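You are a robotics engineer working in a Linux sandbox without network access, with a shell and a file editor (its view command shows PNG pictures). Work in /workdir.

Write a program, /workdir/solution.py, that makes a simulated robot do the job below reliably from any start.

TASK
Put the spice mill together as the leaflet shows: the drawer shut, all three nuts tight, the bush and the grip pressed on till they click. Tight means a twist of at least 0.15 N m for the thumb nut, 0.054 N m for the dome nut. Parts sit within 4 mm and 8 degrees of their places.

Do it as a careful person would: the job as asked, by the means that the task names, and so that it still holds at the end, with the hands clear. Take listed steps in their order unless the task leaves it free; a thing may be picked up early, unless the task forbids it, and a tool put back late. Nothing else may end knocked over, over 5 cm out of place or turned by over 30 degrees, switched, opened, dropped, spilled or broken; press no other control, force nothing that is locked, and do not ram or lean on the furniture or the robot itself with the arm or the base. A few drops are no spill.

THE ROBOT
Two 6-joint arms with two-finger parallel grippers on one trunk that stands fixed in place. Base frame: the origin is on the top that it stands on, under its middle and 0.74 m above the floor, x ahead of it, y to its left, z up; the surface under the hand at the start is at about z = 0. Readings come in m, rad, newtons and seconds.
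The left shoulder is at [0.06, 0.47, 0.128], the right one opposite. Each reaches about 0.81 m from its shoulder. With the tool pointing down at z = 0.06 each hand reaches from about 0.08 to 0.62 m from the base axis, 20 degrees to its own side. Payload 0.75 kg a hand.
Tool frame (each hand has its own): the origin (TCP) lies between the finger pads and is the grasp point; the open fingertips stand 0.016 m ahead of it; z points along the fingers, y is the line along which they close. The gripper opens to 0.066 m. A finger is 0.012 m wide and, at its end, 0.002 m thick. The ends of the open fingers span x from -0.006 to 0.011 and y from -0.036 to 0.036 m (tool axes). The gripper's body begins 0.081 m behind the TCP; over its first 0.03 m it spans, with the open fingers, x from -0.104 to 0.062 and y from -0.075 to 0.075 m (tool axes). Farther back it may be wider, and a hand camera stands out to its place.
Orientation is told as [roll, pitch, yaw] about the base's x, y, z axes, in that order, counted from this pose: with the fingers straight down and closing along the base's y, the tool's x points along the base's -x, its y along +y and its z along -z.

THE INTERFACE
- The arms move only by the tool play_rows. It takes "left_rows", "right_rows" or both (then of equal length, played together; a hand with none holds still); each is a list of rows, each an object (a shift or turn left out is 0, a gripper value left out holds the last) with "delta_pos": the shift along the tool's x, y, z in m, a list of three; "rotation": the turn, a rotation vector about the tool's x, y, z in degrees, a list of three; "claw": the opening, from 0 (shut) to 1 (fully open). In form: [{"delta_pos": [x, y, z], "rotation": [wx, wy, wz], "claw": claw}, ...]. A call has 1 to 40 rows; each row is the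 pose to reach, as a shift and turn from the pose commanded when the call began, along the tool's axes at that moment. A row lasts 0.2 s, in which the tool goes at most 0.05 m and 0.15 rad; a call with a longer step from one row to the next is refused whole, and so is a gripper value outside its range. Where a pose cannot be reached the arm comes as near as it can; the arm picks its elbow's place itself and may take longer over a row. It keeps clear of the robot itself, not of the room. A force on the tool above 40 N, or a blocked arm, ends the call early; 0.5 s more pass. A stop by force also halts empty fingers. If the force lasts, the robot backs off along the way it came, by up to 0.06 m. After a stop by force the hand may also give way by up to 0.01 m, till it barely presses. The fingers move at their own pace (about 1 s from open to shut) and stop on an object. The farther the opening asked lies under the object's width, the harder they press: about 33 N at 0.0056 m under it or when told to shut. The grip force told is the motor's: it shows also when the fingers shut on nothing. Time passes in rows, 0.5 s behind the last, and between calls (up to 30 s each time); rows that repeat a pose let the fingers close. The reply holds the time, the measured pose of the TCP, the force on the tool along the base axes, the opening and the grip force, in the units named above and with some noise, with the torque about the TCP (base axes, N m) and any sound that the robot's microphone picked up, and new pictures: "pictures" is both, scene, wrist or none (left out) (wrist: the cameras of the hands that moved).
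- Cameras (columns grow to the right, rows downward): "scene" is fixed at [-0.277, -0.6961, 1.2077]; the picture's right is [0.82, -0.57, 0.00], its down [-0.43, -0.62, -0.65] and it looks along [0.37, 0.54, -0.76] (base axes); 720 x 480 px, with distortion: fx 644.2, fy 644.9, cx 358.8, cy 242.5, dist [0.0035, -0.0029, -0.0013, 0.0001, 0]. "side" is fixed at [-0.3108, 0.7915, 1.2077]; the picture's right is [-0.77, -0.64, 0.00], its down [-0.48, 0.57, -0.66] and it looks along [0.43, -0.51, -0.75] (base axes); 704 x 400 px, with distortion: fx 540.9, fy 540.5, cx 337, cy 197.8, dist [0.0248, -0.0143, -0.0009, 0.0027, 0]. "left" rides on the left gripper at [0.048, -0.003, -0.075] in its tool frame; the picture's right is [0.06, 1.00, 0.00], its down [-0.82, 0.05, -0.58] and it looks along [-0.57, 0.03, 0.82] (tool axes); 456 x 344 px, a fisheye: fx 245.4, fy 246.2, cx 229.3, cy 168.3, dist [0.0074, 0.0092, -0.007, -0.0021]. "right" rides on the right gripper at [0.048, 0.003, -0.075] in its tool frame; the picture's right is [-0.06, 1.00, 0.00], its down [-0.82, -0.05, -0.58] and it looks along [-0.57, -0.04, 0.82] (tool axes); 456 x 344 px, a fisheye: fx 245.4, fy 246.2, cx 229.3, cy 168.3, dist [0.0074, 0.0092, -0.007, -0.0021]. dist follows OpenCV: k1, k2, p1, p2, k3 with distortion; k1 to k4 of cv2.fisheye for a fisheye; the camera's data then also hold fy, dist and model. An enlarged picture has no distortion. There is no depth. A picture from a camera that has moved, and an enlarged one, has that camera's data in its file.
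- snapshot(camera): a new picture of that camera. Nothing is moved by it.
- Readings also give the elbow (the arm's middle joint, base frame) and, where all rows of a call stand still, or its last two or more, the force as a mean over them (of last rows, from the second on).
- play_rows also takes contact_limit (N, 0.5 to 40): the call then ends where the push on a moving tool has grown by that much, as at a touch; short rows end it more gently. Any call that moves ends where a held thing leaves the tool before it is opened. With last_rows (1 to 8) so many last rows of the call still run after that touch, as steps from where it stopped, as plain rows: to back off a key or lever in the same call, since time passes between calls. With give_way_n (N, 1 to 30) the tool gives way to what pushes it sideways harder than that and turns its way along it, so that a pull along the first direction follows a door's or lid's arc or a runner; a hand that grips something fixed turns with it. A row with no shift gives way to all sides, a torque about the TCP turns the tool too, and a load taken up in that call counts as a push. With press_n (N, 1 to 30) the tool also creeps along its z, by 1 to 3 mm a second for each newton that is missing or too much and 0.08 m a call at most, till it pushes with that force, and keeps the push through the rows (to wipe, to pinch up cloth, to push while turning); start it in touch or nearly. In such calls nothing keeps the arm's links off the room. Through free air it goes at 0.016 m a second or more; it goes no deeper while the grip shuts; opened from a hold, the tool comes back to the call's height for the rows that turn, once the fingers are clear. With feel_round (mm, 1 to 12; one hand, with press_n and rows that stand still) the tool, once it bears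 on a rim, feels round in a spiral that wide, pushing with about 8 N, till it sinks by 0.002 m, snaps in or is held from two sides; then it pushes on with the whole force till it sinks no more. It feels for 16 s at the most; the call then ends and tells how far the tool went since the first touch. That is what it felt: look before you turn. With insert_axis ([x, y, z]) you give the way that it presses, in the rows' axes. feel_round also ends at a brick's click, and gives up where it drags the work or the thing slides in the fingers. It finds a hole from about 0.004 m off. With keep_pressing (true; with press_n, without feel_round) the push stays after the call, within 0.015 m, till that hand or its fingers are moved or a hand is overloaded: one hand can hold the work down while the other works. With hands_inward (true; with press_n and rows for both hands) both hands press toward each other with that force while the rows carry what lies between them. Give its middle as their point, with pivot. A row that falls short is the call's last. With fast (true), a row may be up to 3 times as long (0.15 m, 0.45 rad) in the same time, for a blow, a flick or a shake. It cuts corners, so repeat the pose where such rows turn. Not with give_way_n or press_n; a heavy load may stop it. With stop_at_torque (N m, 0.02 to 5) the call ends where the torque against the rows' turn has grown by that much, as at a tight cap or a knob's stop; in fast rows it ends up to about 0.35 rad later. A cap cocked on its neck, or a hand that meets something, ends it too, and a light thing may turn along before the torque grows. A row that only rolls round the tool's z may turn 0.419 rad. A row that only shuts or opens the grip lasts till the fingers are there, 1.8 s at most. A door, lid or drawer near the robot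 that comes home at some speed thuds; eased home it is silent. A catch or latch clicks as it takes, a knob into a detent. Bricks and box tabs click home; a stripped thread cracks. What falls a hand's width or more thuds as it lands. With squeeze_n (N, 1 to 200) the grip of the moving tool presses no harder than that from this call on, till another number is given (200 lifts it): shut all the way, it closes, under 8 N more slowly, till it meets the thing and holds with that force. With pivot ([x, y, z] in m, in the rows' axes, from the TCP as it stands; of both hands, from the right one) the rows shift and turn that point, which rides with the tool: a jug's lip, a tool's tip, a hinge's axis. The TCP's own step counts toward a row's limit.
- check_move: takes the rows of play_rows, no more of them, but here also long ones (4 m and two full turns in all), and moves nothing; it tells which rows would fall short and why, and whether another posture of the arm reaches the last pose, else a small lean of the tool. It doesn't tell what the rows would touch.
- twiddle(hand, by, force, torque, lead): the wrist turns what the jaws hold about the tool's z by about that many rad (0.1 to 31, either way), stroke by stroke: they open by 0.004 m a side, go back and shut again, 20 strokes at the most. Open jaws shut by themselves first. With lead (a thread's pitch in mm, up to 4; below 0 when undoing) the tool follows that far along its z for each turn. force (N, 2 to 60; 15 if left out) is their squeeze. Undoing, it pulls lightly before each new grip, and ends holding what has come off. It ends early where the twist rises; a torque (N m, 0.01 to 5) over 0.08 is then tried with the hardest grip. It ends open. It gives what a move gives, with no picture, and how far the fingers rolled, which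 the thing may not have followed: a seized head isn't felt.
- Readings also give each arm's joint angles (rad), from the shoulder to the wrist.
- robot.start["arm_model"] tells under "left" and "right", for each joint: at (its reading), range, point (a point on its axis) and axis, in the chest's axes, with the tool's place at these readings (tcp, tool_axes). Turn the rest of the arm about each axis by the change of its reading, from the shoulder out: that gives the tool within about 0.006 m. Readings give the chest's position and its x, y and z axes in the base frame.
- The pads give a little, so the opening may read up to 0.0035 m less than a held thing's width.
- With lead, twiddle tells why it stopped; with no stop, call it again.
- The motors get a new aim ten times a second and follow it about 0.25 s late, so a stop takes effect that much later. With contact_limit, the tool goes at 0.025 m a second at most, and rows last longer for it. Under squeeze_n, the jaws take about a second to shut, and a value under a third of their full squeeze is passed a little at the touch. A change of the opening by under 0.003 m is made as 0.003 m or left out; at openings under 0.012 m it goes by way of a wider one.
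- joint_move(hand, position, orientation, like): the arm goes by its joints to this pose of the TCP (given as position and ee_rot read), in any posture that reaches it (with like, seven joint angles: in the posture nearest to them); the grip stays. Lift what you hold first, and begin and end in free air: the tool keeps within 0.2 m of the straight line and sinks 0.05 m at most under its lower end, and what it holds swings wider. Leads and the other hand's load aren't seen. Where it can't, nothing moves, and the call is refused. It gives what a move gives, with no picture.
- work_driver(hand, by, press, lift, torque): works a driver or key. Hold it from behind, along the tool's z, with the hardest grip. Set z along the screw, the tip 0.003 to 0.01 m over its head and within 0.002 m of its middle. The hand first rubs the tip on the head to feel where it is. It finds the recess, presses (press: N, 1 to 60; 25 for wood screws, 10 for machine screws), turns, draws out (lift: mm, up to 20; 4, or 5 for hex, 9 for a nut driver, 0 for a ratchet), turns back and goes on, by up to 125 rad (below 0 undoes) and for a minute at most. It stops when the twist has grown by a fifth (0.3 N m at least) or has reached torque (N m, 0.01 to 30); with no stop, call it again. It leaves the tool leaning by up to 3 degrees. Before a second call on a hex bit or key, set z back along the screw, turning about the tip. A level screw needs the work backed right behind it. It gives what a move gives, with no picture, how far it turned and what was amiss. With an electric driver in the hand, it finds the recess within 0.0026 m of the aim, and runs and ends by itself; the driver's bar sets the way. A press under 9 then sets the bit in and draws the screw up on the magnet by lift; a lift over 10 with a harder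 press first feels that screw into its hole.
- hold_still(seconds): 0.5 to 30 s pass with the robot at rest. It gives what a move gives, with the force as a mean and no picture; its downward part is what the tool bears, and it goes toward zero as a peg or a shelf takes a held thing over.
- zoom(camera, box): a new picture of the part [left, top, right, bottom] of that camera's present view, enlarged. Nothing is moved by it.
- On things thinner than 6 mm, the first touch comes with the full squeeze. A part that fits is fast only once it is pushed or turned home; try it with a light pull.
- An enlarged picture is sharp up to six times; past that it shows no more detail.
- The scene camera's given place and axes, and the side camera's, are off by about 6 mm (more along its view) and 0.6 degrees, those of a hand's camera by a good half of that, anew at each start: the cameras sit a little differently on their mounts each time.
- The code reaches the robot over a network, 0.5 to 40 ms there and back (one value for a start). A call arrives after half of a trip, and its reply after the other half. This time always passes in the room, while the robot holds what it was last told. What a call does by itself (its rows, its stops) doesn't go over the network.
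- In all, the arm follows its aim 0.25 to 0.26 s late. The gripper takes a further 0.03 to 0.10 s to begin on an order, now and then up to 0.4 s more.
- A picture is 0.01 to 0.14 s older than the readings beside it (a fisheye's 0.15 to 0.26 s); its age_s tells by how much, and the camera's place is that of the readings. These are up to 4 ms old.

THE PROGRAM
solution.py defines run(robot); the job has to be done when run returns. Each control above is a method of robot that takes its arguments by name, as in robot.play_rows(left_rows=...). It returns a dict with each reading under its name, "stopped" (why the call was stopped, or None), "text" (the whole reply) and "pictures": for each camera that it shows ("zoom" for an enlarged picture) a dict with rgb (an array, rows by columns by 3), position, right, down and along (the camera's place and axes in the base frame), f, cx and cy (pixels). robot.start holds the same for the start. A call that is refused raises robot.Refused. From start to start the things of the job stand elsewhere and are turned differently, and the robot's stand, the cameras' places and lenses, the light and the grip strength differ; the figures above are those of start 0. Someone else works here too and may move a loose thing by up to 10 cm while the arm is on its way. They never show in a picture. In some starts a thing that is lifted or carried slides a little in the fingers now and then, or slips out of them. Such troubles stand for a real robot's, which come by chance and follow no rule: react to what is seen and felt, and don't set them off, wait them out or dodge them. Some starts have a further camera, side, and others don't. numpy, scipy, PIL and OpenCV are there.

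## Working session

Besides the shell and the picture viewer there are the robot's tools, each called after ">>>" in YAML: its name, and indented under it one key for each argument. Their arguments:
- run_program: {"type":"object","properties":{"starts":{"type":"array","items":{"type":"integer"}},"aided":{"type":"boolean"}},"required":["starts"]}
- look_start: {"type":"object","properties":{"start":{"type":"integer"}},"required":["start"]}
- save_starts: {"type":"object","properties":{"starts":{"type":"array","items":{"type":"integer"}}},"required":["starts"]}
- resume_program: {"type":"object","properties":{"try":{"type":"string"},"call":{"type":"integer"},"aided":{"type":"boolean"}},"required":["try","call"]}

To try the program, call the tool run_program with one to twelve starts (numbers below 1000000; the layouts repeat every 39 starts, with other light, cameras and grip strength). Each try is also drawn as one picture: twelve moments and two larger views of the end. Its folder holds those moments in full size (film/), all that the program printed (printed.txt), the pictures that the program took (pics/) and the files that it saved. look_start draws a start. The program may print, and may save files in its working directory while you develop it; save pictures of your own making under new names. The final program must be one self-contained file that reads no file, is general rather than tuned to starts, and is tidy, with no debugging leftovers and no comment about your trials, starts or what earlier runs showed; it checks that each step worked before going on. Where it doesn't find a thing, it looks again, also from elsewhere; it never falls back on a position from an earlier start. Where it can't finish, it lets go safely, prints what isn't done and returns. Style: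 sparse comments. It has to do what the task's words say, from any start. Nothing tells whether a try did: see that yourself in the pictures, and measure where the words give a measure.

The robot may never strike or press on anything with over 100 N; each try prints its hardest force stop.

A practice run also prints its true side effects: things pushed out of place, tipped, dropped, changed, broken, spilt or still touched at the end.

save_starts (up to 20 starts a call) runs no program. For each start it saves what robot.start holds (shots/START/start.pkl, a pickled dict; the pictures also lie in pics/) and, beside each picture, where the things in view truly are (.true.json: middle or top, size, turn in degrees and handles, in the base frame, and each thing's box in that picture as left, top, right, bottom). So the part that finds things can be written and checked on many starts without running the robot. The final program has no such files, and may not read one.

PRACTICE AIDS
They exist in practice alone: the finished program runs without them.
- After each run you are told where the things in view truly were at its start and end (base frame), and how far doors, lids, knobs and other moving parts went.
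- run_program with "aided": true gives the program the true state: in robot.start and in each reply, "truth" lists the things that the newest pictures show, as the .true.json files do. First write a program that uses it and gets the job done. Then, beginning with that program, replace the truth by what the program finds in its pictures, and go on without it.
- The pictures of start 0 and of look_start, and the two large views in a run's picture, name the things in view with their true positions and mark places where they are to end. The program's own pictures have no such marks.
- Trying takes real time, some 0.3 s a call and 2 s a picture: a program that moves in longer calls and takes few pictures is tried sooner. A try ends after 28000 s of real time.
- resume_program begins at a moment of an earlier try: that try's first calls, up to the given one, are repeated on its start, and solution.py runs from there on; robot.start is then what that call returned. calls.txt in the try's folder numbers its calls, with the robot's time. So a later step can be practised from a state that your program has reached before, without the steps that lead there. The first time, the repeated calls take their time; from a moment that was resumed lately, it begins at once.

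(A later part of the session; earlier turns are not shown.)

```bash
cd /workdir; cat src/find.py
```

```text
# ---------------------------------------------------------------- finding things

SHEET = 51, 93
GRID = np.indices(SHEET).reshape(2, -1).T - [2, 46]
CELLS = np.c_[GRID * 0.015, np.full(len(GRID), 0.008)]
HANDY = (GRID % 2 == 0).all(1) & (np.abs(CELLS[:, 0] - 0.27) < 0.19) & (np.abs(CELLS[:, 1]) < 0.46)
FAR = 0.62
LEAFLET = Block((-3, 120), (-212, 212), (0, 300), T=pose(ry(26 * DEG)))
# Colours as brightness, redness and yellowness, in logarithms, against those of the table.
TINT = np.array([[1 / 3, 1 / 3, 1 / 3], [1, -1, 0], [0.5, 0.5, -1]], np.float32)
SHADE = np.array([1, -0.15, -0.2])
TINTS = {DRAWER: (-0.45, 0.16, 0.23), SPINDLE: (-0.2, -0.05, -0.2), RING: (-0.84, 0.05, -0.03), HOPPER: (-0.46, 0.2, 0.83),
         BRIDGE: (-0.49, -0.47, -0.2), THUMB_NUT: (-0.47, 0.14, 0.81), BUSH: (0.29, -0.13, -0.32), SPACER: (-1.09, -0.03, -0.22),
         COLLAR: (-0.14, -0.08, -0.22), CRANK: (-0.49, -0.47, -0.2), DOME_NUT: (-0.14, -0.02, -0.1), GRIP: (-0.41, 0.36, 0.43),
         WOOD: (0.02, 0.03, 0.09)}


def edge_energy(view):
    mix = np.array([[0.45, 0.45, 0.45], [1.8, -1.8, 0], [0.9, 0.9, -1.8]], np.float32)
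    im = cv2.GaussianBlur(view.log @ mix.T, (0, 0), 0.7)
    return np.sqrt(sum((cv2.Sobel(im, -1, *d, scale=0.125)**2).sum(2) for d in ((1, 0), (0, 1))))


def eroded(mask, size):
    return cv2.erode(mask.astype(np.uint8), np.ones((size, size))) > 0


def unhidden(eye, P, ok, blocks, margin):
    ok = ok.copy()
    for block in blocks:
        ok[ok] = ~block.hides(eye, P[ok], margin)
    return ok


def on_table(kind, p, yaw):
    return pose(rz(yaw), (p[0], p[1], 0)) @ shift(*-apply(kind.rest, kind.middle)[:2]) @ kind.rest


def woody(tint):
    """The colours against the table's, and how far each is from the table's, lit or shaded."""
    likely = (np.abs(tint[:, 1] - 0.19) < 0.17) & (np.abs(tint[:, 2] - 0.43) < 0.25) & (tint[:, 0] > 4.3)
    tint = tint - (np.median(tint[likely], 0) if likely.any() else 0)
    return tint, np.linalg.norm((tint - np.clip(tint[:, :1], -0.8, 0.2) * SHADE) / [0.35, 0.1, 0.13], axis=1)


class Study:
    """Finds out what an enlarged picture shows on the table; the others are the bodies already known in it."""

    def __init__(self, view, camera, others):
        self.view, self.camera, self.others = view, camera, others
        self.shape = view.h // 3, view.w // 3
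        px = np.indices(self.shape)[::-1].reshape(2, -1).T * 3 + 1.0
        self.rays = view.rays(px)
        self.depth = first_hit(others, 0 * self.rays, self.rays)
        self.tint, self.off_wood = woody(view.sample(view.log, px) @ TINT.T)

    def image(self, values):
        return values.reshape(self.shape).astype(np.float32)

    def like(self, kind):
        off = np.linalg.norm((self.tint - TINTS[kind]) / [0.35, 0.1, 0.13], axis=1)
        return (off < 2.5) & ((off < self.off_wood + 0.3) | (kind is WOOD))

    def judge(self, kind, T):
        """Fits a pose; tells how well shape and colour agree with it, and how much of the part shows."""
        guess = self.view, kind.shape, inv(self.camera) @ T, self.others
        F, _, edges = fit(*guess, (10, 10, 0.5), (0.2, 0.2, 10), T[:3, :3])
        if kind.rest[2, 2] < 0.9:
            propped, _, better = fit(*guess, (10, 10, 2), (5, 5, 10), T[:3, :3])
            F, edges = (propped, better) if better > 1.2 * edges else (F, edges)
        depth = first_hit([(kind.shape, F)], 0 * self.rays, self.rays)
        inside = depth < self.depth
        away = cv2.distanceTransform(self.image(np.isinf(depth)).astype(np.uint8), cv2.DIST_L2, 3).ravel() * 3 * norm(F[:3, 3]) / self.view.f[0]
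        around = (away > 0.002) & (away < 0.007) & np.isinf(self.depth)
        if inside.sum() < 20 or around.sum() < 20:
            return 0.0, T, 0.0
        colour = norm((np.median(self.tint[inside], 0) - TINTS[kind]) / [0.2, 0.06, 0.1])
        filled, apart = self.like(kind)[inside].mean(), (self.off_wood[around] < 1.3).mean()
        X = apply(F, kind.points)
        far = np.linalg.norm(X, axis=1)
        shown = self.view.inside(self.view.pixels(X)) & (first_hit(self.others, 0 * X, X / far[:, None]) > far)
        if kind is WOOD:
            hole = np.linalg.norm(np.cross(self.rays, apply(F, (0, 0, 0.022))), axis=1) < 0.003
            edges *= np.clip(-3 * self.tint[hole, 0].sum() / max(hole.sum(), 1), 0, 1)
        return edges * min(1, filled + 0.3) * apart**2 / (1 + (colour / 5)**4), self.camera @ F, shown.mean()

    def propose(self, kind, middle, reach):
        """The likeliest poses of such a part within reach of the middle."""
        view, C, eye = self.view, inv(self.camera), self.camera[:3, 3]
        pixel, height = norm(eye - middle) / view.f[0], apply(kind.rest, kind.middle)[2]
        like = self.like(kind) & np.isinf(self.depth)
        if like.sum() * (3 * pixel)**2 < 0.003 * kind.radius:
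            return []
        n = 2 * round(0.0007 / pixel) + 3
        gate = np.clip(3 * cv2.blur(self.image(like), (n, n)), 0, 1)

        def slide(p, yaw, reach, cell):
            T, score = coarse(view, kind.shape, C @ on_table(kind, p, yaw), (), reach / pixel, max(2, round(cell / pixel)), gate)
            ray = apply(self.camera @ T, kind.middle) - eye
            return score, eye + ray * (height - eye[2]) / ray[2], yaw

        def polish(p, yaw):
            return max((slide(p, yaw + d * step, 0.008, 0.0012) for d in (-0.5, -0.25, 0, 0.25, 0.5)), key=first)

        step, cell = 0.008 / kind.radius, min(0.003, 0.1 * kind.radius)
        if kind.round and kind.rest[2, 2] > 0.9:
            return [on_table(kind, slide(slide(middle, 0, reach, cell)[1], 0, 0.004, 0.001)[1], 0)]
        span = 2 * math.pi / {WOOD: 4, BRIDGE: 2}.get(kind, 1)
        tries = sorted((slide(middle, yaw, reach, cell) for yaw in np.arange(0, span, step)), key=first)[-3:]
        _, p, yaw = max((polish(p, yaw) for _, p, yaw in tries), key=first)
        return [on_table(kind, p, yaw), on_table(kind, *polish(p, yaw + span / 2)[1:])]

    def best(self, middle, reach, least):
        """The part that the picture shows best, if it shows one well."""
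        found = [(*self.judge(kind, T), kind) for kind in KINDS for T in self.propose(kind, middle, reach)]
        score, T, shown, kind = max(found, key=lambda f: f[0] * f[3].radius**0.25, default=(0, 0, 0, 0))
        return Part(kind, T) if score > least and shown > 0.7 else None


class Finder(Scene):
    """Keeps a map of the table's cells: which were seen clean, and how often one showed something unknown."""

    def in_sight(self, arm, camera, P):
        """Which points a camera on the open hand would show."""
        local = apply(inv(camera), P)
        ok = arm.wide.inside(arm.wide.pixels(local), 4)
        rays = local[ok] / np.linalg.norm(local[ok], axis=1)[:, None]
        ok[ok] = np.isinf(first_hit([(fingers(OPEN), inv(arm.mount))], 0 * rays, rays))
        return unhidden(camera[:3, 3], P, ok, self.fixed + [b for p in self.parts if p.fitted for b in p.blocks()], 0.004)

    def find_leaflet(self):
        """The leaflet stands behind the mill; its white margin tells where."""
        poses = np.mgrid[0.15:0.31:0.005, -0.18:0.18:0.01, -0.3:0.3:0.02].reshape(3, -1)
        rim = [(y, 0, 0, 1) for y in np.linspace(-200, 200, 17)] + [(s * 210, z, -s, 0) for s in (1, -1) for z in range(15, 130, 20)]
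        rim = np.array(rim) * MM
        score = 0
        for arm in self.arms:
            target = np.array([0.22, 0.0, 0.0])
            gazes = (arm.solve(arm.gaze(target, arm.heading(target), slant * DEG, d)) for slant, d in ((45, 0.5), (50, 0.55), (55, 0.6)))
            q = next((q for q in gazes if q is not None and self.free(arm, q)), None)
            if q is None:
                continue
            self.travel(arm, q)
            view = arm.snapshot()
            white = view.log[..., 2] - view.log[..., 0] + 0.3 * view.log[..., 1]
            white = np.clip(white - np.median(white[:100, 100:-100]), 0, 0.4)
            sides = []
            for inset in (4, -4):
                y, s = (rim[:, :2] + inset * rim[:, 2:]).T
                x, (px, py, yaw) = s * math.sin(27 * DEG), poses[:, :, None]
                P = np.stack(np.broadcast_arrays(px + x * np.cos(yaw) - y * np.sin(yaw), py + x * np.sin(yaw) + y * np.cos(yaw),
                                                 s * math.cos(27 * DEG)), 2)
                sides.append(view.sample(white, view.pixels(apply(inv(arm.camera), P.reshape(-1, 3))).reshape(len(P), -1, 2)))
            score = score + (sides[0] - sides[1]).mean(1)
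            self.park(arm)
        x, y, yaw = poses[:, np.argmax(score)]
        if np.max(score) > 0.06:
            self.fixed[-1] = LEAFLET.placed(pose(rz(yaw), (x, y, 0)))

    def missing(self):
        return [k for k in KINDS if sum(p.kind is k for p in self.parts) < (2 if k is THUMB_NUT else 1)]

    def loose(self, kind):
        return [p for p in self.parts if p.kind is kind and not p.fitted]

    def study(self, arm, points, margin, skip=None):
        return Study(arm.zoom(points, margin), arm.camera, self.bodies(arm, np.mean(points, 0), skip))

    def identify(self, arm, P, least):
        middle = (P.min(0) + P.max(0)) / 2
        part = self.study(arm, P, 0.03).best(middle, np.linalg.norm(P - middle, axis=1).max() + 0.015, least)
        if part:
            wanted = part.kind in self.missing()
            stale = [p for p in self.loose(part.kind) if norm(p.middle - part.middle) < (0.012 if wanted else 0.13)]
            if len(stale) == 1:
                self.parts.remove(stale[0])
            elif not wanted:
                return None
        return part

    def table_top(self, arm, view):
        """The point of the table behind each pixel, whether it is in view, and whether the top reaches that far."""
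        eye, shape = arm.camera[:3, 3], (view.h, view.w)
        rays = view.rays(np.indices(shape)[::-1].reshape(2, -1).T) @ arm.camera[:3, :3].T
        P = eye + rays * ((0.008 - eye[2]) / np.minimum(rays[:, 2], -0.1))[:, None]
        shown = rays[:, 2] < -0.57
        shown[shown] = self.in_sight(arm, arm.camera, P[shown])
        shown = unhidden(eye, P, shown, arm_blocks(self.other(arm)) + arm_blocks(arm)[:1], 0.005)
        shown = eroded(shown.reshape(shape), 9).ravel()
        wood = shown.copy()
        wood[shown] = woody(view.log.reshape(-1, 3)[shown] @ TINT.T)[1] < 1
        wood = eroded(wood.reshape(shape), 5)
        labels = cv2.connectedComponents(wood.astype(np.uint8))[1].ravel()
        core = np.all(np.abs(apply(inv(self.origin), P)[:, :2] - [0.33, 0]) < [0.28, 0.55], 1) & wood.ravel()
        top = P[np.isin(labels, labels[core]), :2][::5]
        if len(top) < 100:
            return P, shown, np.zeros(len(P), bool)
        sides = ConvexHull(top).equations
        return P, shown, (P[:, :2] @ sides[:, :2].T + sides[:, 2]).max(1) < -0.008

    def look(self, arm, least):
        """Takes a wide picture and a close one of each unknown thing in it."""
        view = arm.snapshot()
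        eye, shape = arm.camera[:3, 3], (view.h, view.w)
        P, shown, top = self.table_top(arm, view)
        free = unhidden(eye, P, shown & top, [b for p in self.parts if not p.fitted for b in p.blocks()], 0.008)
        energy, tried = edge_energy(view), apply(inv(self.origin), P)[:, 0] > FAR
        for _ in range(12):
            heat = cv2.GaussianBlur(energy * free.reshape(shape), (0, 0), 2.5)
            warm = heat.ravel() * ~tried
            if warm.max() < 0.045 or not self.missing():
                break
            labels = cv2.connectedComponents((heat > 0.036).astype(np.uint8))[1].ravel()
            blob = (labels == labels[warm.argmax()]) & (np.linalg.norm(P - P[warm.argmax()], axis=1) < 0.16)
            part = self.identify(arm, P[blob], least)
            if part:
                self.parts.append(part)
                free = unhidden(eye, P, free, part.blocks(), 0.008)
            else:
                tried |= blob
        px = view.pixels(apply(inv(arm.camera), self.cells))
        at_cells = lambda mask: (view.sample(eroded(mask.reshape(shape), 7).astype(np.uint8), px) > 0) & view.inside(px, 8)
        clean = at_cells(shown & top & (heat.ravel() < 0.045))
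        self.clean |= clean
        self.odd += at_cells(shown) & ~clean

    def search(self, where, least=0.15, enough=math.inf):
        """Looks at these cells from one place after another, while a part is missing or enough new cells can be seen."""
        self.clean[where], self.odd[where] = False, 0
        posts = [(arm, post(arm, heading, reach, 0.28, lean)) for arm in self.arms for heading in range(-60, 121, 15)
                 for reach in (0.16, 0.26, 0.36, 0.46) for lean in (0, 20)]
        posts = [(arm, q) for arm, q in posts if q is not None and self.free(arm, q)]
        shown = []
        for arm, q in posts:
            camera = arm.at(q) @ arm.mount
            near = np.linalg.norm(self.cells - camera[:3, 3], axis=1) < 1.45 * camera[2, 3]
            near[near] = self.in_sight(arm, camera, self.cells[near])
            shown.append(eroded(near.reshape(SHEET), 3).ravel() & where)
        worth, last = np.where(CELLS[:, 0] > FAR, 0.5, 1.0), None
        while posts and (self.missing() or enough < math.inf):
            gains = np.array(shown) @ (worth * ~self.clean * (self.odd < 3)) * [1 if arm is last else 0.6 for arm, _ in posts]
            best = gains.argmax()
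            if gains[best] < (3 if set(self.missing()) - {WOOD} else min(enough, 50)):
                break
            last, q = posts.pop(best)
            worth[shown.pop(best)] *= 0.4
            self.park(self.other(last))
            self.travel(last, q, claw=OPEN)
            self.look(last, least)

    def find(self):
        """Finds what is missing, first round where it was lost and then everywhere."""
        everywhere = np.ones(len(CELLS), bool)
        rounds = [(everywhere, 0.15), (everywhere, 0.1)]
        if self.lost_near is not None:
            rounds.insert(0, (np.linalg.norm((self.cells - self.lost_near)[:, :2], axis=1) < 0.15, 0.15))
        for where, least in rounds:
            if set(self.missing()) - {WOOD}:
                self.search(where, least)

    def survey(self):
        self.cells = apply(self.origin, CELLS)
        self.clean, self.odd = np.zeros(len(CELLS), bool), np.zeros(len(CELLS), int)
        self.find_leaflet()
        self.search(np.ones(len(CELLS), bool), enough=60)
        beside = np.abs(apply(inv(self.fixed[-1].T), self.cells)[:, 1]) > 0.24
        unknown = (~self.clean & beside & (CELLS[:, 0] > FAR - 0.02)).reshape(SHEET)
        for band in np.array_split(np.arange(SHEET[1]), 19):
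            rows = np.flatnonzero(unknown[:, band].any(1))
            if len(rows):
                corners = CELLS.reshape(*SHEET, 3)[rows[0], band] / MM
                self.fixed.insert(0, Block((corners[0, 0], 900), (corners[0, 1] - 8, corners[-1, 1] + 8), (0, 190), T=self.origin))

    def sight(self, arm, part):
        """Measures a loose part's place anew; tells whether it is there."""
        study = self.study(arm, apply(part.T, part.kind.points), 0.02, part)
        kind, eye = part.kind, arm.camera[:3, 3]
        near = coarse(study.view, kind.shape, inv(arm.camera) @ part.T, study.others, 0.008 * study.view.f[0] / norm(part.middle - eye))[0]
        ray = apply(arm.camera @ near, kind.middle) - eye
        score, T, _ = study.judge(kind, shift(*eye + ray * (part.middle - eye)[2] / ray[2] - part.middle) @ part.T)
        for guess in study.propose(kind, part.middle, 0.03):
            other, U, _ = study.judge(kind, guess)
            if other > 1.15 * score:
                score, T = other / 1.15, U
        say('  sight', kind.name, score, (apply(T, kind.middle) - part.middle) * 1000)
        if score > 0.09:
            part.T = T
        return score > 0.09
```

```bash
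cd /workdir; cat src/job.py
```

```text
# ---------------------------------------------------------------- handling

RISE = 0.055
Way = collections.namedtuple('Way', 'cost arm grasp start goal')
LANE = Block((-180, -60), (-35, 35), (0, 60))
SEARCH = [0.001 * math.sqrt(k) * rz(2.4 * k)[:, 0] for k in range(6)]


def strain(q):
    return (0.6 * abs(q[3]) + 3 * max(0, abs(q[5]) - 2.2) + 8 * max(0, 0.7 + BEND - q[2])
            + 5 * max(0, 0.6 - q[4]) + 8 * max(0, q[4] - 2.05))


class Seat:
    """Where a part goes: its equivalent poses, the way out of them, and how far out (mm) it is free of the mill."""

    def __init__(self, poses, free, out=EZ, hover=(0, 0, 25)):
        self.poses, self.free, self.out, self.hover = poses, free * MM, out, np.array(hover) * MM

    def stations(self, T):
        at = lambda d: shift(*self.out * d) @ T
        return [T, at(self.free / 2), shift(*self.hover) @ at(self.free + 0.003)]


class Hands(Finder):
    spare = 0.012

    def spread(self, grasp):
        return min(OPEN, grasp.width + self.spare)

    def cost(self, arm, poses, opening, blocks, close=()):
        """How awkward it is to pass through these tool poses; the close blocks may be all but touched."""
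        qs = [arm.solve(T) for T in poses]
        if any(q is None or q[2] < BEND + 0.3 for q in qs):
            return math.inf
        hand, gap = hand_balls(opening), 0.008
        for q in qs:
            balls = arm_balls(arm, q, hand)
            gap = clearance(balls, blocks, gap)
            if gap < 0.002 or clearance(balls, [TABLE, *close], 0.001) < 0.0004:
                return math.inf
        failures = sum(norm((S - poses[0])[:3, 3]) < 0.012 and norm(S[:3, :3] - poses[0][:3, :3]) < 0.3 for S in self.shunned)
        return max(map(strain, qs)) + (0.008 - gap) / 0.002 + 2 * failures

    def ways_in(self, kind, T):
        back = shift(z=-0.022) if kind is HOPPER else np.eye(4)
        return [T, T @ back, shift(z=RISE / 2) @ T @ back, shift(z=RISE) @ T @ back]

    def pick_cost(self, arm, part, T, grasp, blocks):
        """The best of the part's equivalent poses to take it in by this grasp."""
        kind, G, best = part.kind, grasp.T, (math.inf, None)
        by_wall = grasp.width < 0.006
        own = [] if by_wall else [b.placed(T) for b in kind.blocks]
        if kind.round and abs(T[2, 2]) < 0.9:
            level = T @ pose(rz(math.atan2(T[2, 1], T[2, 0])))
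            starts = [(abs(a) / 10, level @ t @ pose(rz(a * DEG))) for t in turns(2) for a in (0, -15, 15)]
        else:
            starts = [(0, T @ t) for t in turns(24 if kind.round else 2 if kind is BRIDGE else 1)]
        for extra, S in starts:
            if (S @ G)[2, 2] < -0.4 and extra < best[0]:
                best = min(best, (extra + self.cost(arm, self.ways_in(kind, S @ G), self.spread(grasp), blocks, own), S), key=first)
        return best

    def seat_cost(self, arm, part, seat, G, skip):
        stack = [p for p in self.parts if p.fitted]
        blocks = [b for b in self.obstacles([part, *stack, *skip]) if b not in FRAME_BLOCKS]
        if any(clearance(as_balls(apply(S, part.kind.points)), blocks) < 0.004 for S in seat.stations(seat.poses[0])):
            return math.inf, None
        close = FRAME_BLOCKS + [b for p in stack for b in p.blocks()]
        costs = [(self.cost(arm, [S @ G for S in seat.stations(T)], part.kind.width + 0.008, blocks, close), T) for T in seat.poses]
        return min(costs, key=first)

    def endings(self, part, seat, skip=()):
        """The ways to put the part in its seat; with no seat, all ways to carry it."""
        if seat is None:
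            return [Way(grasp.cost, arm, grasp, None, None) for arm in self.arms for grasp in part.kind.holds]
        ways = [Way(grasp.cost + cost, arm, grasp, None, goal) for arm in self.arms for grasp in part.kind.grasps
                for cost, goal in [self.seat_cost(arm, part, seat, grasp.T, skip)]]
        return sorted((w for w in ways if w.cost < math.inf), key=first)

    def ways(self, part, T, endings, skip=()):
        """Those of the endings that can begin with taking the part at T, the best first."""
        blocks = self.obstacles([part, *skip])
        ways = [w._replace(cost=w.cost + cost, start=start) for w in endings for cost, start in [self.pick_cost(w.arm, part, T, w.grasp, blocks)]]
        return sorted((w for w in ways if w.cost < math.inf), key=first)

    def spots(self, part, arms, keep_free):
        """Poses for the part on free table, the handiest first."""
        kind = part.kind
        P = self.cells[HANDY & self.clean]
        blocks = self.obstacles([part]) + keep_free + ([] if kind is DRAWER else [LANE])
        room = np.min([b.distance(P + [0, 0, z]) for b in blocks for z in (0, 0.07)], 0) - kind.radius
        reach = [np.linalg.norm(P[:, :2] - apply(arm.base, SHOULDER[arm.side])[:2], axis=1) for arm in arms]
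        cost = np.max(np.abs(np.array(reach) - 0.35), 0)**2 * 10 + 8 * np.maximum(0, 0.06 - room) + 0.3 * np.linalg.norm(P - part.middle, axis=1)
        middle = apply(kind.rest, kind.middle) * [1, 1, 0]
        for i in np.argsort(cost):
            if room[i] > 0.015:
                for turn in turns(1 if kind.round and kind.rest[2, 2] > 0.9 else 4 if kind is BRIDGE else 8):
                    yield shift(*P[i, :2]) @ turn @ shift(*-middle) @ kind.rest

    def relay(self, part, endings, keep_free=(), skip=()):
        """A way to lay the part down where one of the endings can begin."""
        firsts, found = self.ways(part, part.T, self.endings(part, None), skip), []
        blocks = self.obstacles([part])
        for giver, taker in itertools.product(self.arms, self.arms):
            gives, takes = [w for w in firsts if w.arm is giver][:4], [w for w in endings if w.arm is taker][:4]
            enough = len(found) + 4
            for spot in itertools.islice(self.spots(part, (giver, taker), list(keep_free)), 200 if gives and takes else 0):
                later = self.ways(part, spot, takes)
                found += sorted((w._replace(cost=w.cost + cost + later[0].cost, goal=goal) for w in gives if later
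                                 for cost, goal in [self.pick_cost(giver, part, spot, w.grasp, blocks)] if cost < math.inf), key=first)[:1]
                if len(found) >= enough:
                    break
        return min(found, key=first, default=None)

    def plan(self, part, seat):
        """What to move next for the part to reach its seat, and how; in a tight place the fingers open less."""
        for self.spare in (0.012, 0.007):
            move = self.next_move(part, seat)
            if move:
                return move
        raise Trouble('no way to take the %s to its place' % part.kind.name)

    def next_move(self, part, seat):
        endings = self.endings(part, seat)
        ways = self.ways(part, part.T, endings)
        if ways and ways[0].cost < 6:
            return part, ways[0], True
        relay = self.relay(part, endings)
        if ways and (relay is None or relay.cost + 3 > ways[0].cost):
            return part, ways[0], True
        if relay:
            return part, relay, False
        spot = part.middle if endings else seat.stations(seat.poses[0])[1][:3, 3]
        near = sorted((p for p in self.parts if p is not part and not p.fitted and p.kind.holds), key=lambda p: norm(p.middle - spot))[:5]
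        carry = self.endings(part, None)
        for skip in itertools.chain(*(itertools.combinations(near, n) for n in range(1, 6))):
            if self.ways(part, part.T, carry, skip) if endings else self.endings(part, seat, skip):
                for other in skip:
                    way = self.relay(other, self.endings(other, None), [Block(60, None, (0, 50), spot[:2] / MM)])
                    if way:
                        return other, way, False
        return None

    def pinch(self, arm, part, grasp):
        """Comes down on the part and shuts the fingers; tells whether they hold it."""
        kind, T = part.kind, part.T @ grasp.T
        self.tried = T
        hop = -0.012 * T[:3, 2] if kind is HOPPER else HOP
        near = T @ shift(z=-0.022) if kind is HOPPER else shift(z=min(0.03, kind.points[:, 2].max() + 0.003)) @ T
        arm.claw(self.spread(grasp))
        if (arm.go(arm.line(near)) and arm.settle(near, PAD, np.array([1.5, 1.5, 3]), 1.5, hop)
                and arm.nudge(arm.error(T, PAD)[0] * 0.9, speed=0.5) and arm.settle(T, PAD, 0.7, 0.8, hop)):
            arm.claw(0, squeeze_n=200)
        if arm.opening < 0.0008 or abs(arm.opening - grasp.width + 0.001) > 0.003:
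            arm.claw(self.spread(grasp))
            arm.go(arm.line(near), speed=0.5)
            self.rise(arm, RISE)
            return False
        arm.held, arm.grasp, arm.planned, arm.carrying = part, inv(part.T) @ arm.T, grasp, arm.opening
        arm.grasp = arm.grasp @ shift(y=(inv(arm.grasp) @ grasp.T)[1, 3])
        return True

    def take(self, arm, part, grasp, start):
        kind, above = part.kind, self.ways_in(part.kind, start @ grasp.T)[-1]
        self.park(self.other(arm))
        part.T = start
        self.travel(arm, arm.solve(above), claw=OPEN if self.cost(arm, [above], OPEN, self.obstacles()) < math.inf else self.spread(grasp))
        if not self.sight(arm, part):
            self.lose(part, part.middle)
            raise Trouble('the %s is not where it lay' % kind.name)
        part.T = part.T @ min(turns(360 if kind.round else 2 if kind is BRIDGE else 1), key=lambda t: -np.trace(inv(start) @ part.T @ t))
        if norm(part.middle - apply(start, kind.middle)) > 0.007 or norm(offset(start, part.T)[3:]) > 10 * DEG:
            raise Trouble('the %s has moved' % kind.name)
        if not self.pinch(arm, part, grasp):
            raise Trouble('the fingers missed the %s' % kind.name)
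        self.rise(arm, RISE)

    def lose(self, part, near):
        self.parts, self.lost_near = [p for p in self.parts if p is not part], near

    def check_hold(self, arm):
        """Measures how the part sits in the fingers."""
        part, kind = arm.held, arm.held.kind
        view, others = arm.zoom(apply(self.place(part), kind.points), 0.008), self.bodies(arm, arm.T[:3, 3], part)
        T, axes, pads = inv(arm.grasp @ arm.mount), inv(arm.grasp)[:3, :3], inv(arm.mount) @ shift(*PAD - 0.004 * EZ)

        def best(poses, mm, deg):
            if len(poses) > 5:
                poses = sorted(poses, key=lambda T: -coarse(view, kind.shape, T, others, 3)[1])[:3]
            return max((fit(view, kind.shape, T, others, mm, deg, axes)[::2] for T in poses), key=lambda f: f[1])

        def slid(T, xs, zs, rolls, pitches):
            moves = itertools.product(xs, [0], zs, rolls, pitches, [0])
            return [moved(pads, np.array(d) * np.repeat([MM, DEG], 3)) @ inv(pads) @ T for d in moves]

        if kind is HOPPER:
            mm, deg = (2, 2, 2), (6, 6, 6)
            T, score = best(slid(T, [0], [0], (-8, -4, 0, 4, 8), (-8, -4, 0, 4, 8)), mm, deg)
        else:
            mm, deg = (1.5, 0.5, 1.5), (1, 4, 1)
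            T, score = best([T @ pose(rz(a * DEG)) for a in ((0, -3, 3, -7, 7) if kind is CRANK else (0,))], (1, 0.5, 0.4), (1, 3, 1))
        U, other = best(slid(T, (-3, 0, 3), (0, 2, 4, 7), [0], range(-18, 19, 6)), mm, deg)
        say('  hold?', score, other, six(offset(pads, U @ inv(T) @ pads)))
        if other > 1.12 * score + 0.01:
            T, score = U, other
        if kind.round:
            T = T @ pose(rz(-offset(inv(arm.grasp @ arm.mount), T)[5]))
        arm.grasp = inv(arm.mount @ T)
        return score

    def hover(self, arm, seat, goal):
        """Takes the held part to where the camera sees past it to its seat."""
        T, blocks = seat.stations(goal)[-1] @ arm.grasp, self.blocks(arm)
        ahead = unit((T @ arm.mount)[:3, 2] * [1, 1, 0]) * (seat.out is EZ)
        mouth = goal[:3, 3] + seat.out * seat.free + [0.007 * rz(a)[:, 0] - z * EZ for a in range(6) for z in (0, 0.015)]
        bodies, places = [arm.hand(), (arm.held.kind.shape, inv(arm.grasp @ arm.mount))], []
        for on, aside in itertools.product((0.02, 0.01, 0), (0, 0.025, -0.025)):
            U = shift(*ahead * on + np.cross(EZ, ahead) * aside) @ T
            X = apply(inv(U @ arm.mount), mouth)
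            hidden = np.mean(first_hit(bodies, 0 * X, X) < 1)
            if arm.solve(U) is not None:
                places.append((hidden + 4 * abs(aside) - 4 * on + 2 * (self.cost(arm, [U], arm.opening, blocks) == math.inf), arm.solve(U)))
        self.tried = goal @ arm.grasp
        self.travel(arm, min(places, key=first, default=(0, None))[1])
        self.check_hold(arm)

    def depth(self, arm, goal, out):
        return (self.place(arm.held)[:3, 3] - goal[:3, 3]) @ out

    def feed(self, arm, goal, out, end=0.0, push=4.0, step=0.008):
        """Moves the held part along its way until it is at the end or pushes with so many newtons; tells how far it is short."""
        now, ahead, idle = self.depth(arm, goal, out), 0.0, arm.force @ out
        while now > end + 0.0005 and ahead < 0.002 * push + 0.004:
            size = min(now - end + 0.001, step, 0.003 if ahead > 0.002 else step)
            aside = goal[:3, 3] + out * now - self.place(arm.held)[:3, 3]
            if not arm.nudge(aside * max(0, 0.6 - 0.0006 / norm(aside)) - out * size, speed=0.25):
                break
            before, now = now, self.depth(arm, goal, out)
            slow = before - now < 0.6 * size
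            ahead = size - (before - now) + ahead * slow
            if slow and arm.force @ out - idle > push:
                break
        return now - end

    def rub(self, arm, radius, yaw):
        """Circles and rocks the held part on what it rests on, so that it finds its way in."""
        t = np.linspace(0, 1, 37)[1:]
        moves = [(radius * MM * math.sin(math.pi * u)**0.5 * rz(10 * math.pi * u)[:, 0], yaw * DEG * math.sin(2 * math.pi * u) * EZ) for u in t[:-1]]
        arm.sway([*moves, (np.zeros(3), np.zeros(3))], inv(arm.grasp)[:3, 3])

    def enter(self, arm, mouth, depth, mm=0.4, deg=1.0, yaw=0):
        """Gets the held part so deep (mm) past the pose where it first can touch."""
        for k, aside in enumerate(SEARCH):
            T = shift(*aside) @ mouth
            if k:
                arm.nudge(0.014 * EZ, speed=0.4)
                self.check_hold(arm)
            if not self.poise(arm, shift(z=0.003) @ T, mm, deg):
                break
            for again in (True, False):
                if self.feed(arm, T, EZ, -depth * MM) < min(0.002, depth * MM / 2):
                    return
                if again:
                    self.rub(arm, 2.5, yaw * min(k + 1, 3))
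        raise Trouble('the %s does not go in' % arm.held.kind.name)

    def home(self, arm, goal, beyond, slack=2):
        """Lowers the held part into its seat, at most so far (mm) beyond it or short of it."""
        for _ in range(3):
            if self.feed(arm, goal, EZ, -beyond * MM) < (beyond + slack) * MM:
                return
            self.rub(arm, 1.5, 0)
        raise Trouble('the %s does not go home' % arm.held.kind.name)

    def sight_fitted(self, arm, part, play):
        """Corrects a fitted part's place, which is known to within play (mm) sideways."""
        view = arm.zoom([part.middle], 0.025 + play * MM)
        seen = fit(view, part.kind.shape, inv(arm.camera) @ part.T, self.bodies(arm, part.middle, part), (play, play, 1), (1, 1, 1), np.eye(3), play)
        say('  top', seen[2], (apply(arm.camera @ seen[0], part.kind.middle) - part.middle) * 1000)
        part.T = shift(*(apply(arm.camera @ seen[0], part.kind.middle) - part.middle)[:2]) @ part.T

    def press(self, part, opening, play):
        """Presses the part down with the fingertips until it clicks."""
        top = lambda: apply(part.T, (0, 0, part.kind.points[:, 2].max()))
        blocks, ways = self.obstacles([p for p in self.parts if p.fitted]), []
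        close = [b for p in self.parts if p.fitted and p is not part for b in p.blocks()]
        for arm, swing, lean, roll in itertools.product(self.arms, (0, -30, 30, -60, 60), np.arange(0, 25, 3) * DEG, (0, math.pi)):
            corner = PAD + [0.005 * math.cos(roll) * (lean > 0), 0, 0]
            T = pose(attitude(arm.heading(top()) + swing * DEG, lean, roll), top()) @ shift(*-corner)
            ways.append((self.cost(arm, [T, shift(z=0.05) @ T], opening, blocks, close) + lean * 10 + abs(swing) / 100, arm, T, corner))
        cost, arm, T, corner = min(ways, key=first)
        if cost == math.inf:
            raise Trouble('no way to press the %s' % part.kind.name)
        self.park(self.other(arm))
        self.travel(arm, arm.solve(shift(z=0.05) @ T), claw=0.03)
        self.sight_fitted(arm, part, play)
        T, snaps = shift(*top() - apply(T, corner)) @ T, self.heard('snap')
        arm.claw(opening)
        arm.go(arm.line(shift(z=0.003) @ T), speed=0.5)
        if arm.settle(shift(z=0.003) @ T, corner, np.array([0.8, 0.8, 1.5]), 0.8):
            arm.nudge(-0.006 * EZ, speed=0.25)
            for newtons in (10, 15, 20, 25, 30, 35, 41, 48):
                going = self.heard('snap') == snaps and arm.push(-newtons * EZ, corner)
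                say('  press', newtons, arm.force, (apply(arm.T, corner) - top()) * 1000)
                if not going:
                    break
        arm.relax()
        self.rise(arm, 0.06)
        if self.heard('snap') == snaps:
            raise Trouble('the %s does not click' % part.kind.name)

    def poise(self, arm, T, mm, deg, nose=(0, 0, 0)):
        """Brings the held part down to T; tells whether nothing was in the way."""
        return (arm.go(arm.line(shift(z=0.008) @ T @ arm.grasp), speed=0.5) and arm.go(arm.line(T @ arm.grasp), speed=0.3)
                and arm.settle(T @ arm.grasp, apply(inv(arm.grasp), nose), np.array([mm, mm, mm + 0.8]), deg))

    def lay(self, arm, goal):
        part = arm.held
        self.travel(arm, arm.solve(shift(z=RISE) @ goal @ arm.grasp))
        self.poise(arm, shift(z=0.004) @ goal, 2, 2)
        self.feed(arm, goal, EZ, -0.001, 2)
        self.release(arm)
        part.T = shift(*(part.T - goal)[:2, 3]) @ goal

    def put_down(self, arm):
        part, blocks = arm.held, self.obstacles([arm.held])
        for grasp, limit in ((arm.planned._replace(T=arm.grasp), 5), (arm.planned, 5), (arm.planned, math.inf)):
            for spot in itertools.islice(self.spots(part, [arm], []), 200):
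                cost, goal = self.pick_cost(arm, part, spot, grasp, blocks)
                if cost < limit:
                    arm.grasp = grasp.T
                    return self.lay(arm, goal)
        raise Trouble('no place to put the %s down' % part.kind.name)

    def free_hand(self, arm):
        """Takes the hand off the mill, and lays down what it carries."""
        arm.relax()
        if not arm.carrying or arm.held.fitted:
            arm.claw(arm.opening + 0.01)
            if arm.held and not arm.held.fitted:
                self.lose(arm.held, arm.T[:3, 3])
            arm.held = None
        self.rise(arm, max(0.27 - arm.T[2, 3], 0.01) if norm(arm.T[:2, 3]) < 0.1 else max(0.08 - arm.T[2, 3], 0.01))
        if arm.held:
            self.put_down(arm)

    def free_hands(self):
        for arm in self.arms:
            for _ in range(3):
                with contextlib.suppress(Trouble, arm.robot.Refused):
                    self.free_hand(arm)
                if not arm.held:
                    break
            else:
                raise Trouble('the %s cannot be laid down' % arm.held.kind.name)

    def release(self, arm, leave=0.06):
        part = arm.held
        part.T = self.place(part)
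        arm.relax()
        arm.claw(arm.planned.width + 0.008)
        arm.held = None
        if part.kind is HOPPER:
            arm.go(arm.line(arm.T @ shift(z=-0.022)), speed=0.5)
        self.rise(arm, leave)

    def rise(self, arm, height):
        """Goes straight up, drawing the hand in where the arm's reach ends."""
        inward = -rz(arm.heading(arm.T[:3, 3]))[:, 0]
        for back in np.arange(5) * 0.15:
            T = shift(*(EZ + back * inward) * height) @ arm.T
            q = arm.solve(T)
            if q is not None and q[2] > BEND + 0.2:
                break
        arm.go(arm.line(T), speed=0.6, rest=1)
```

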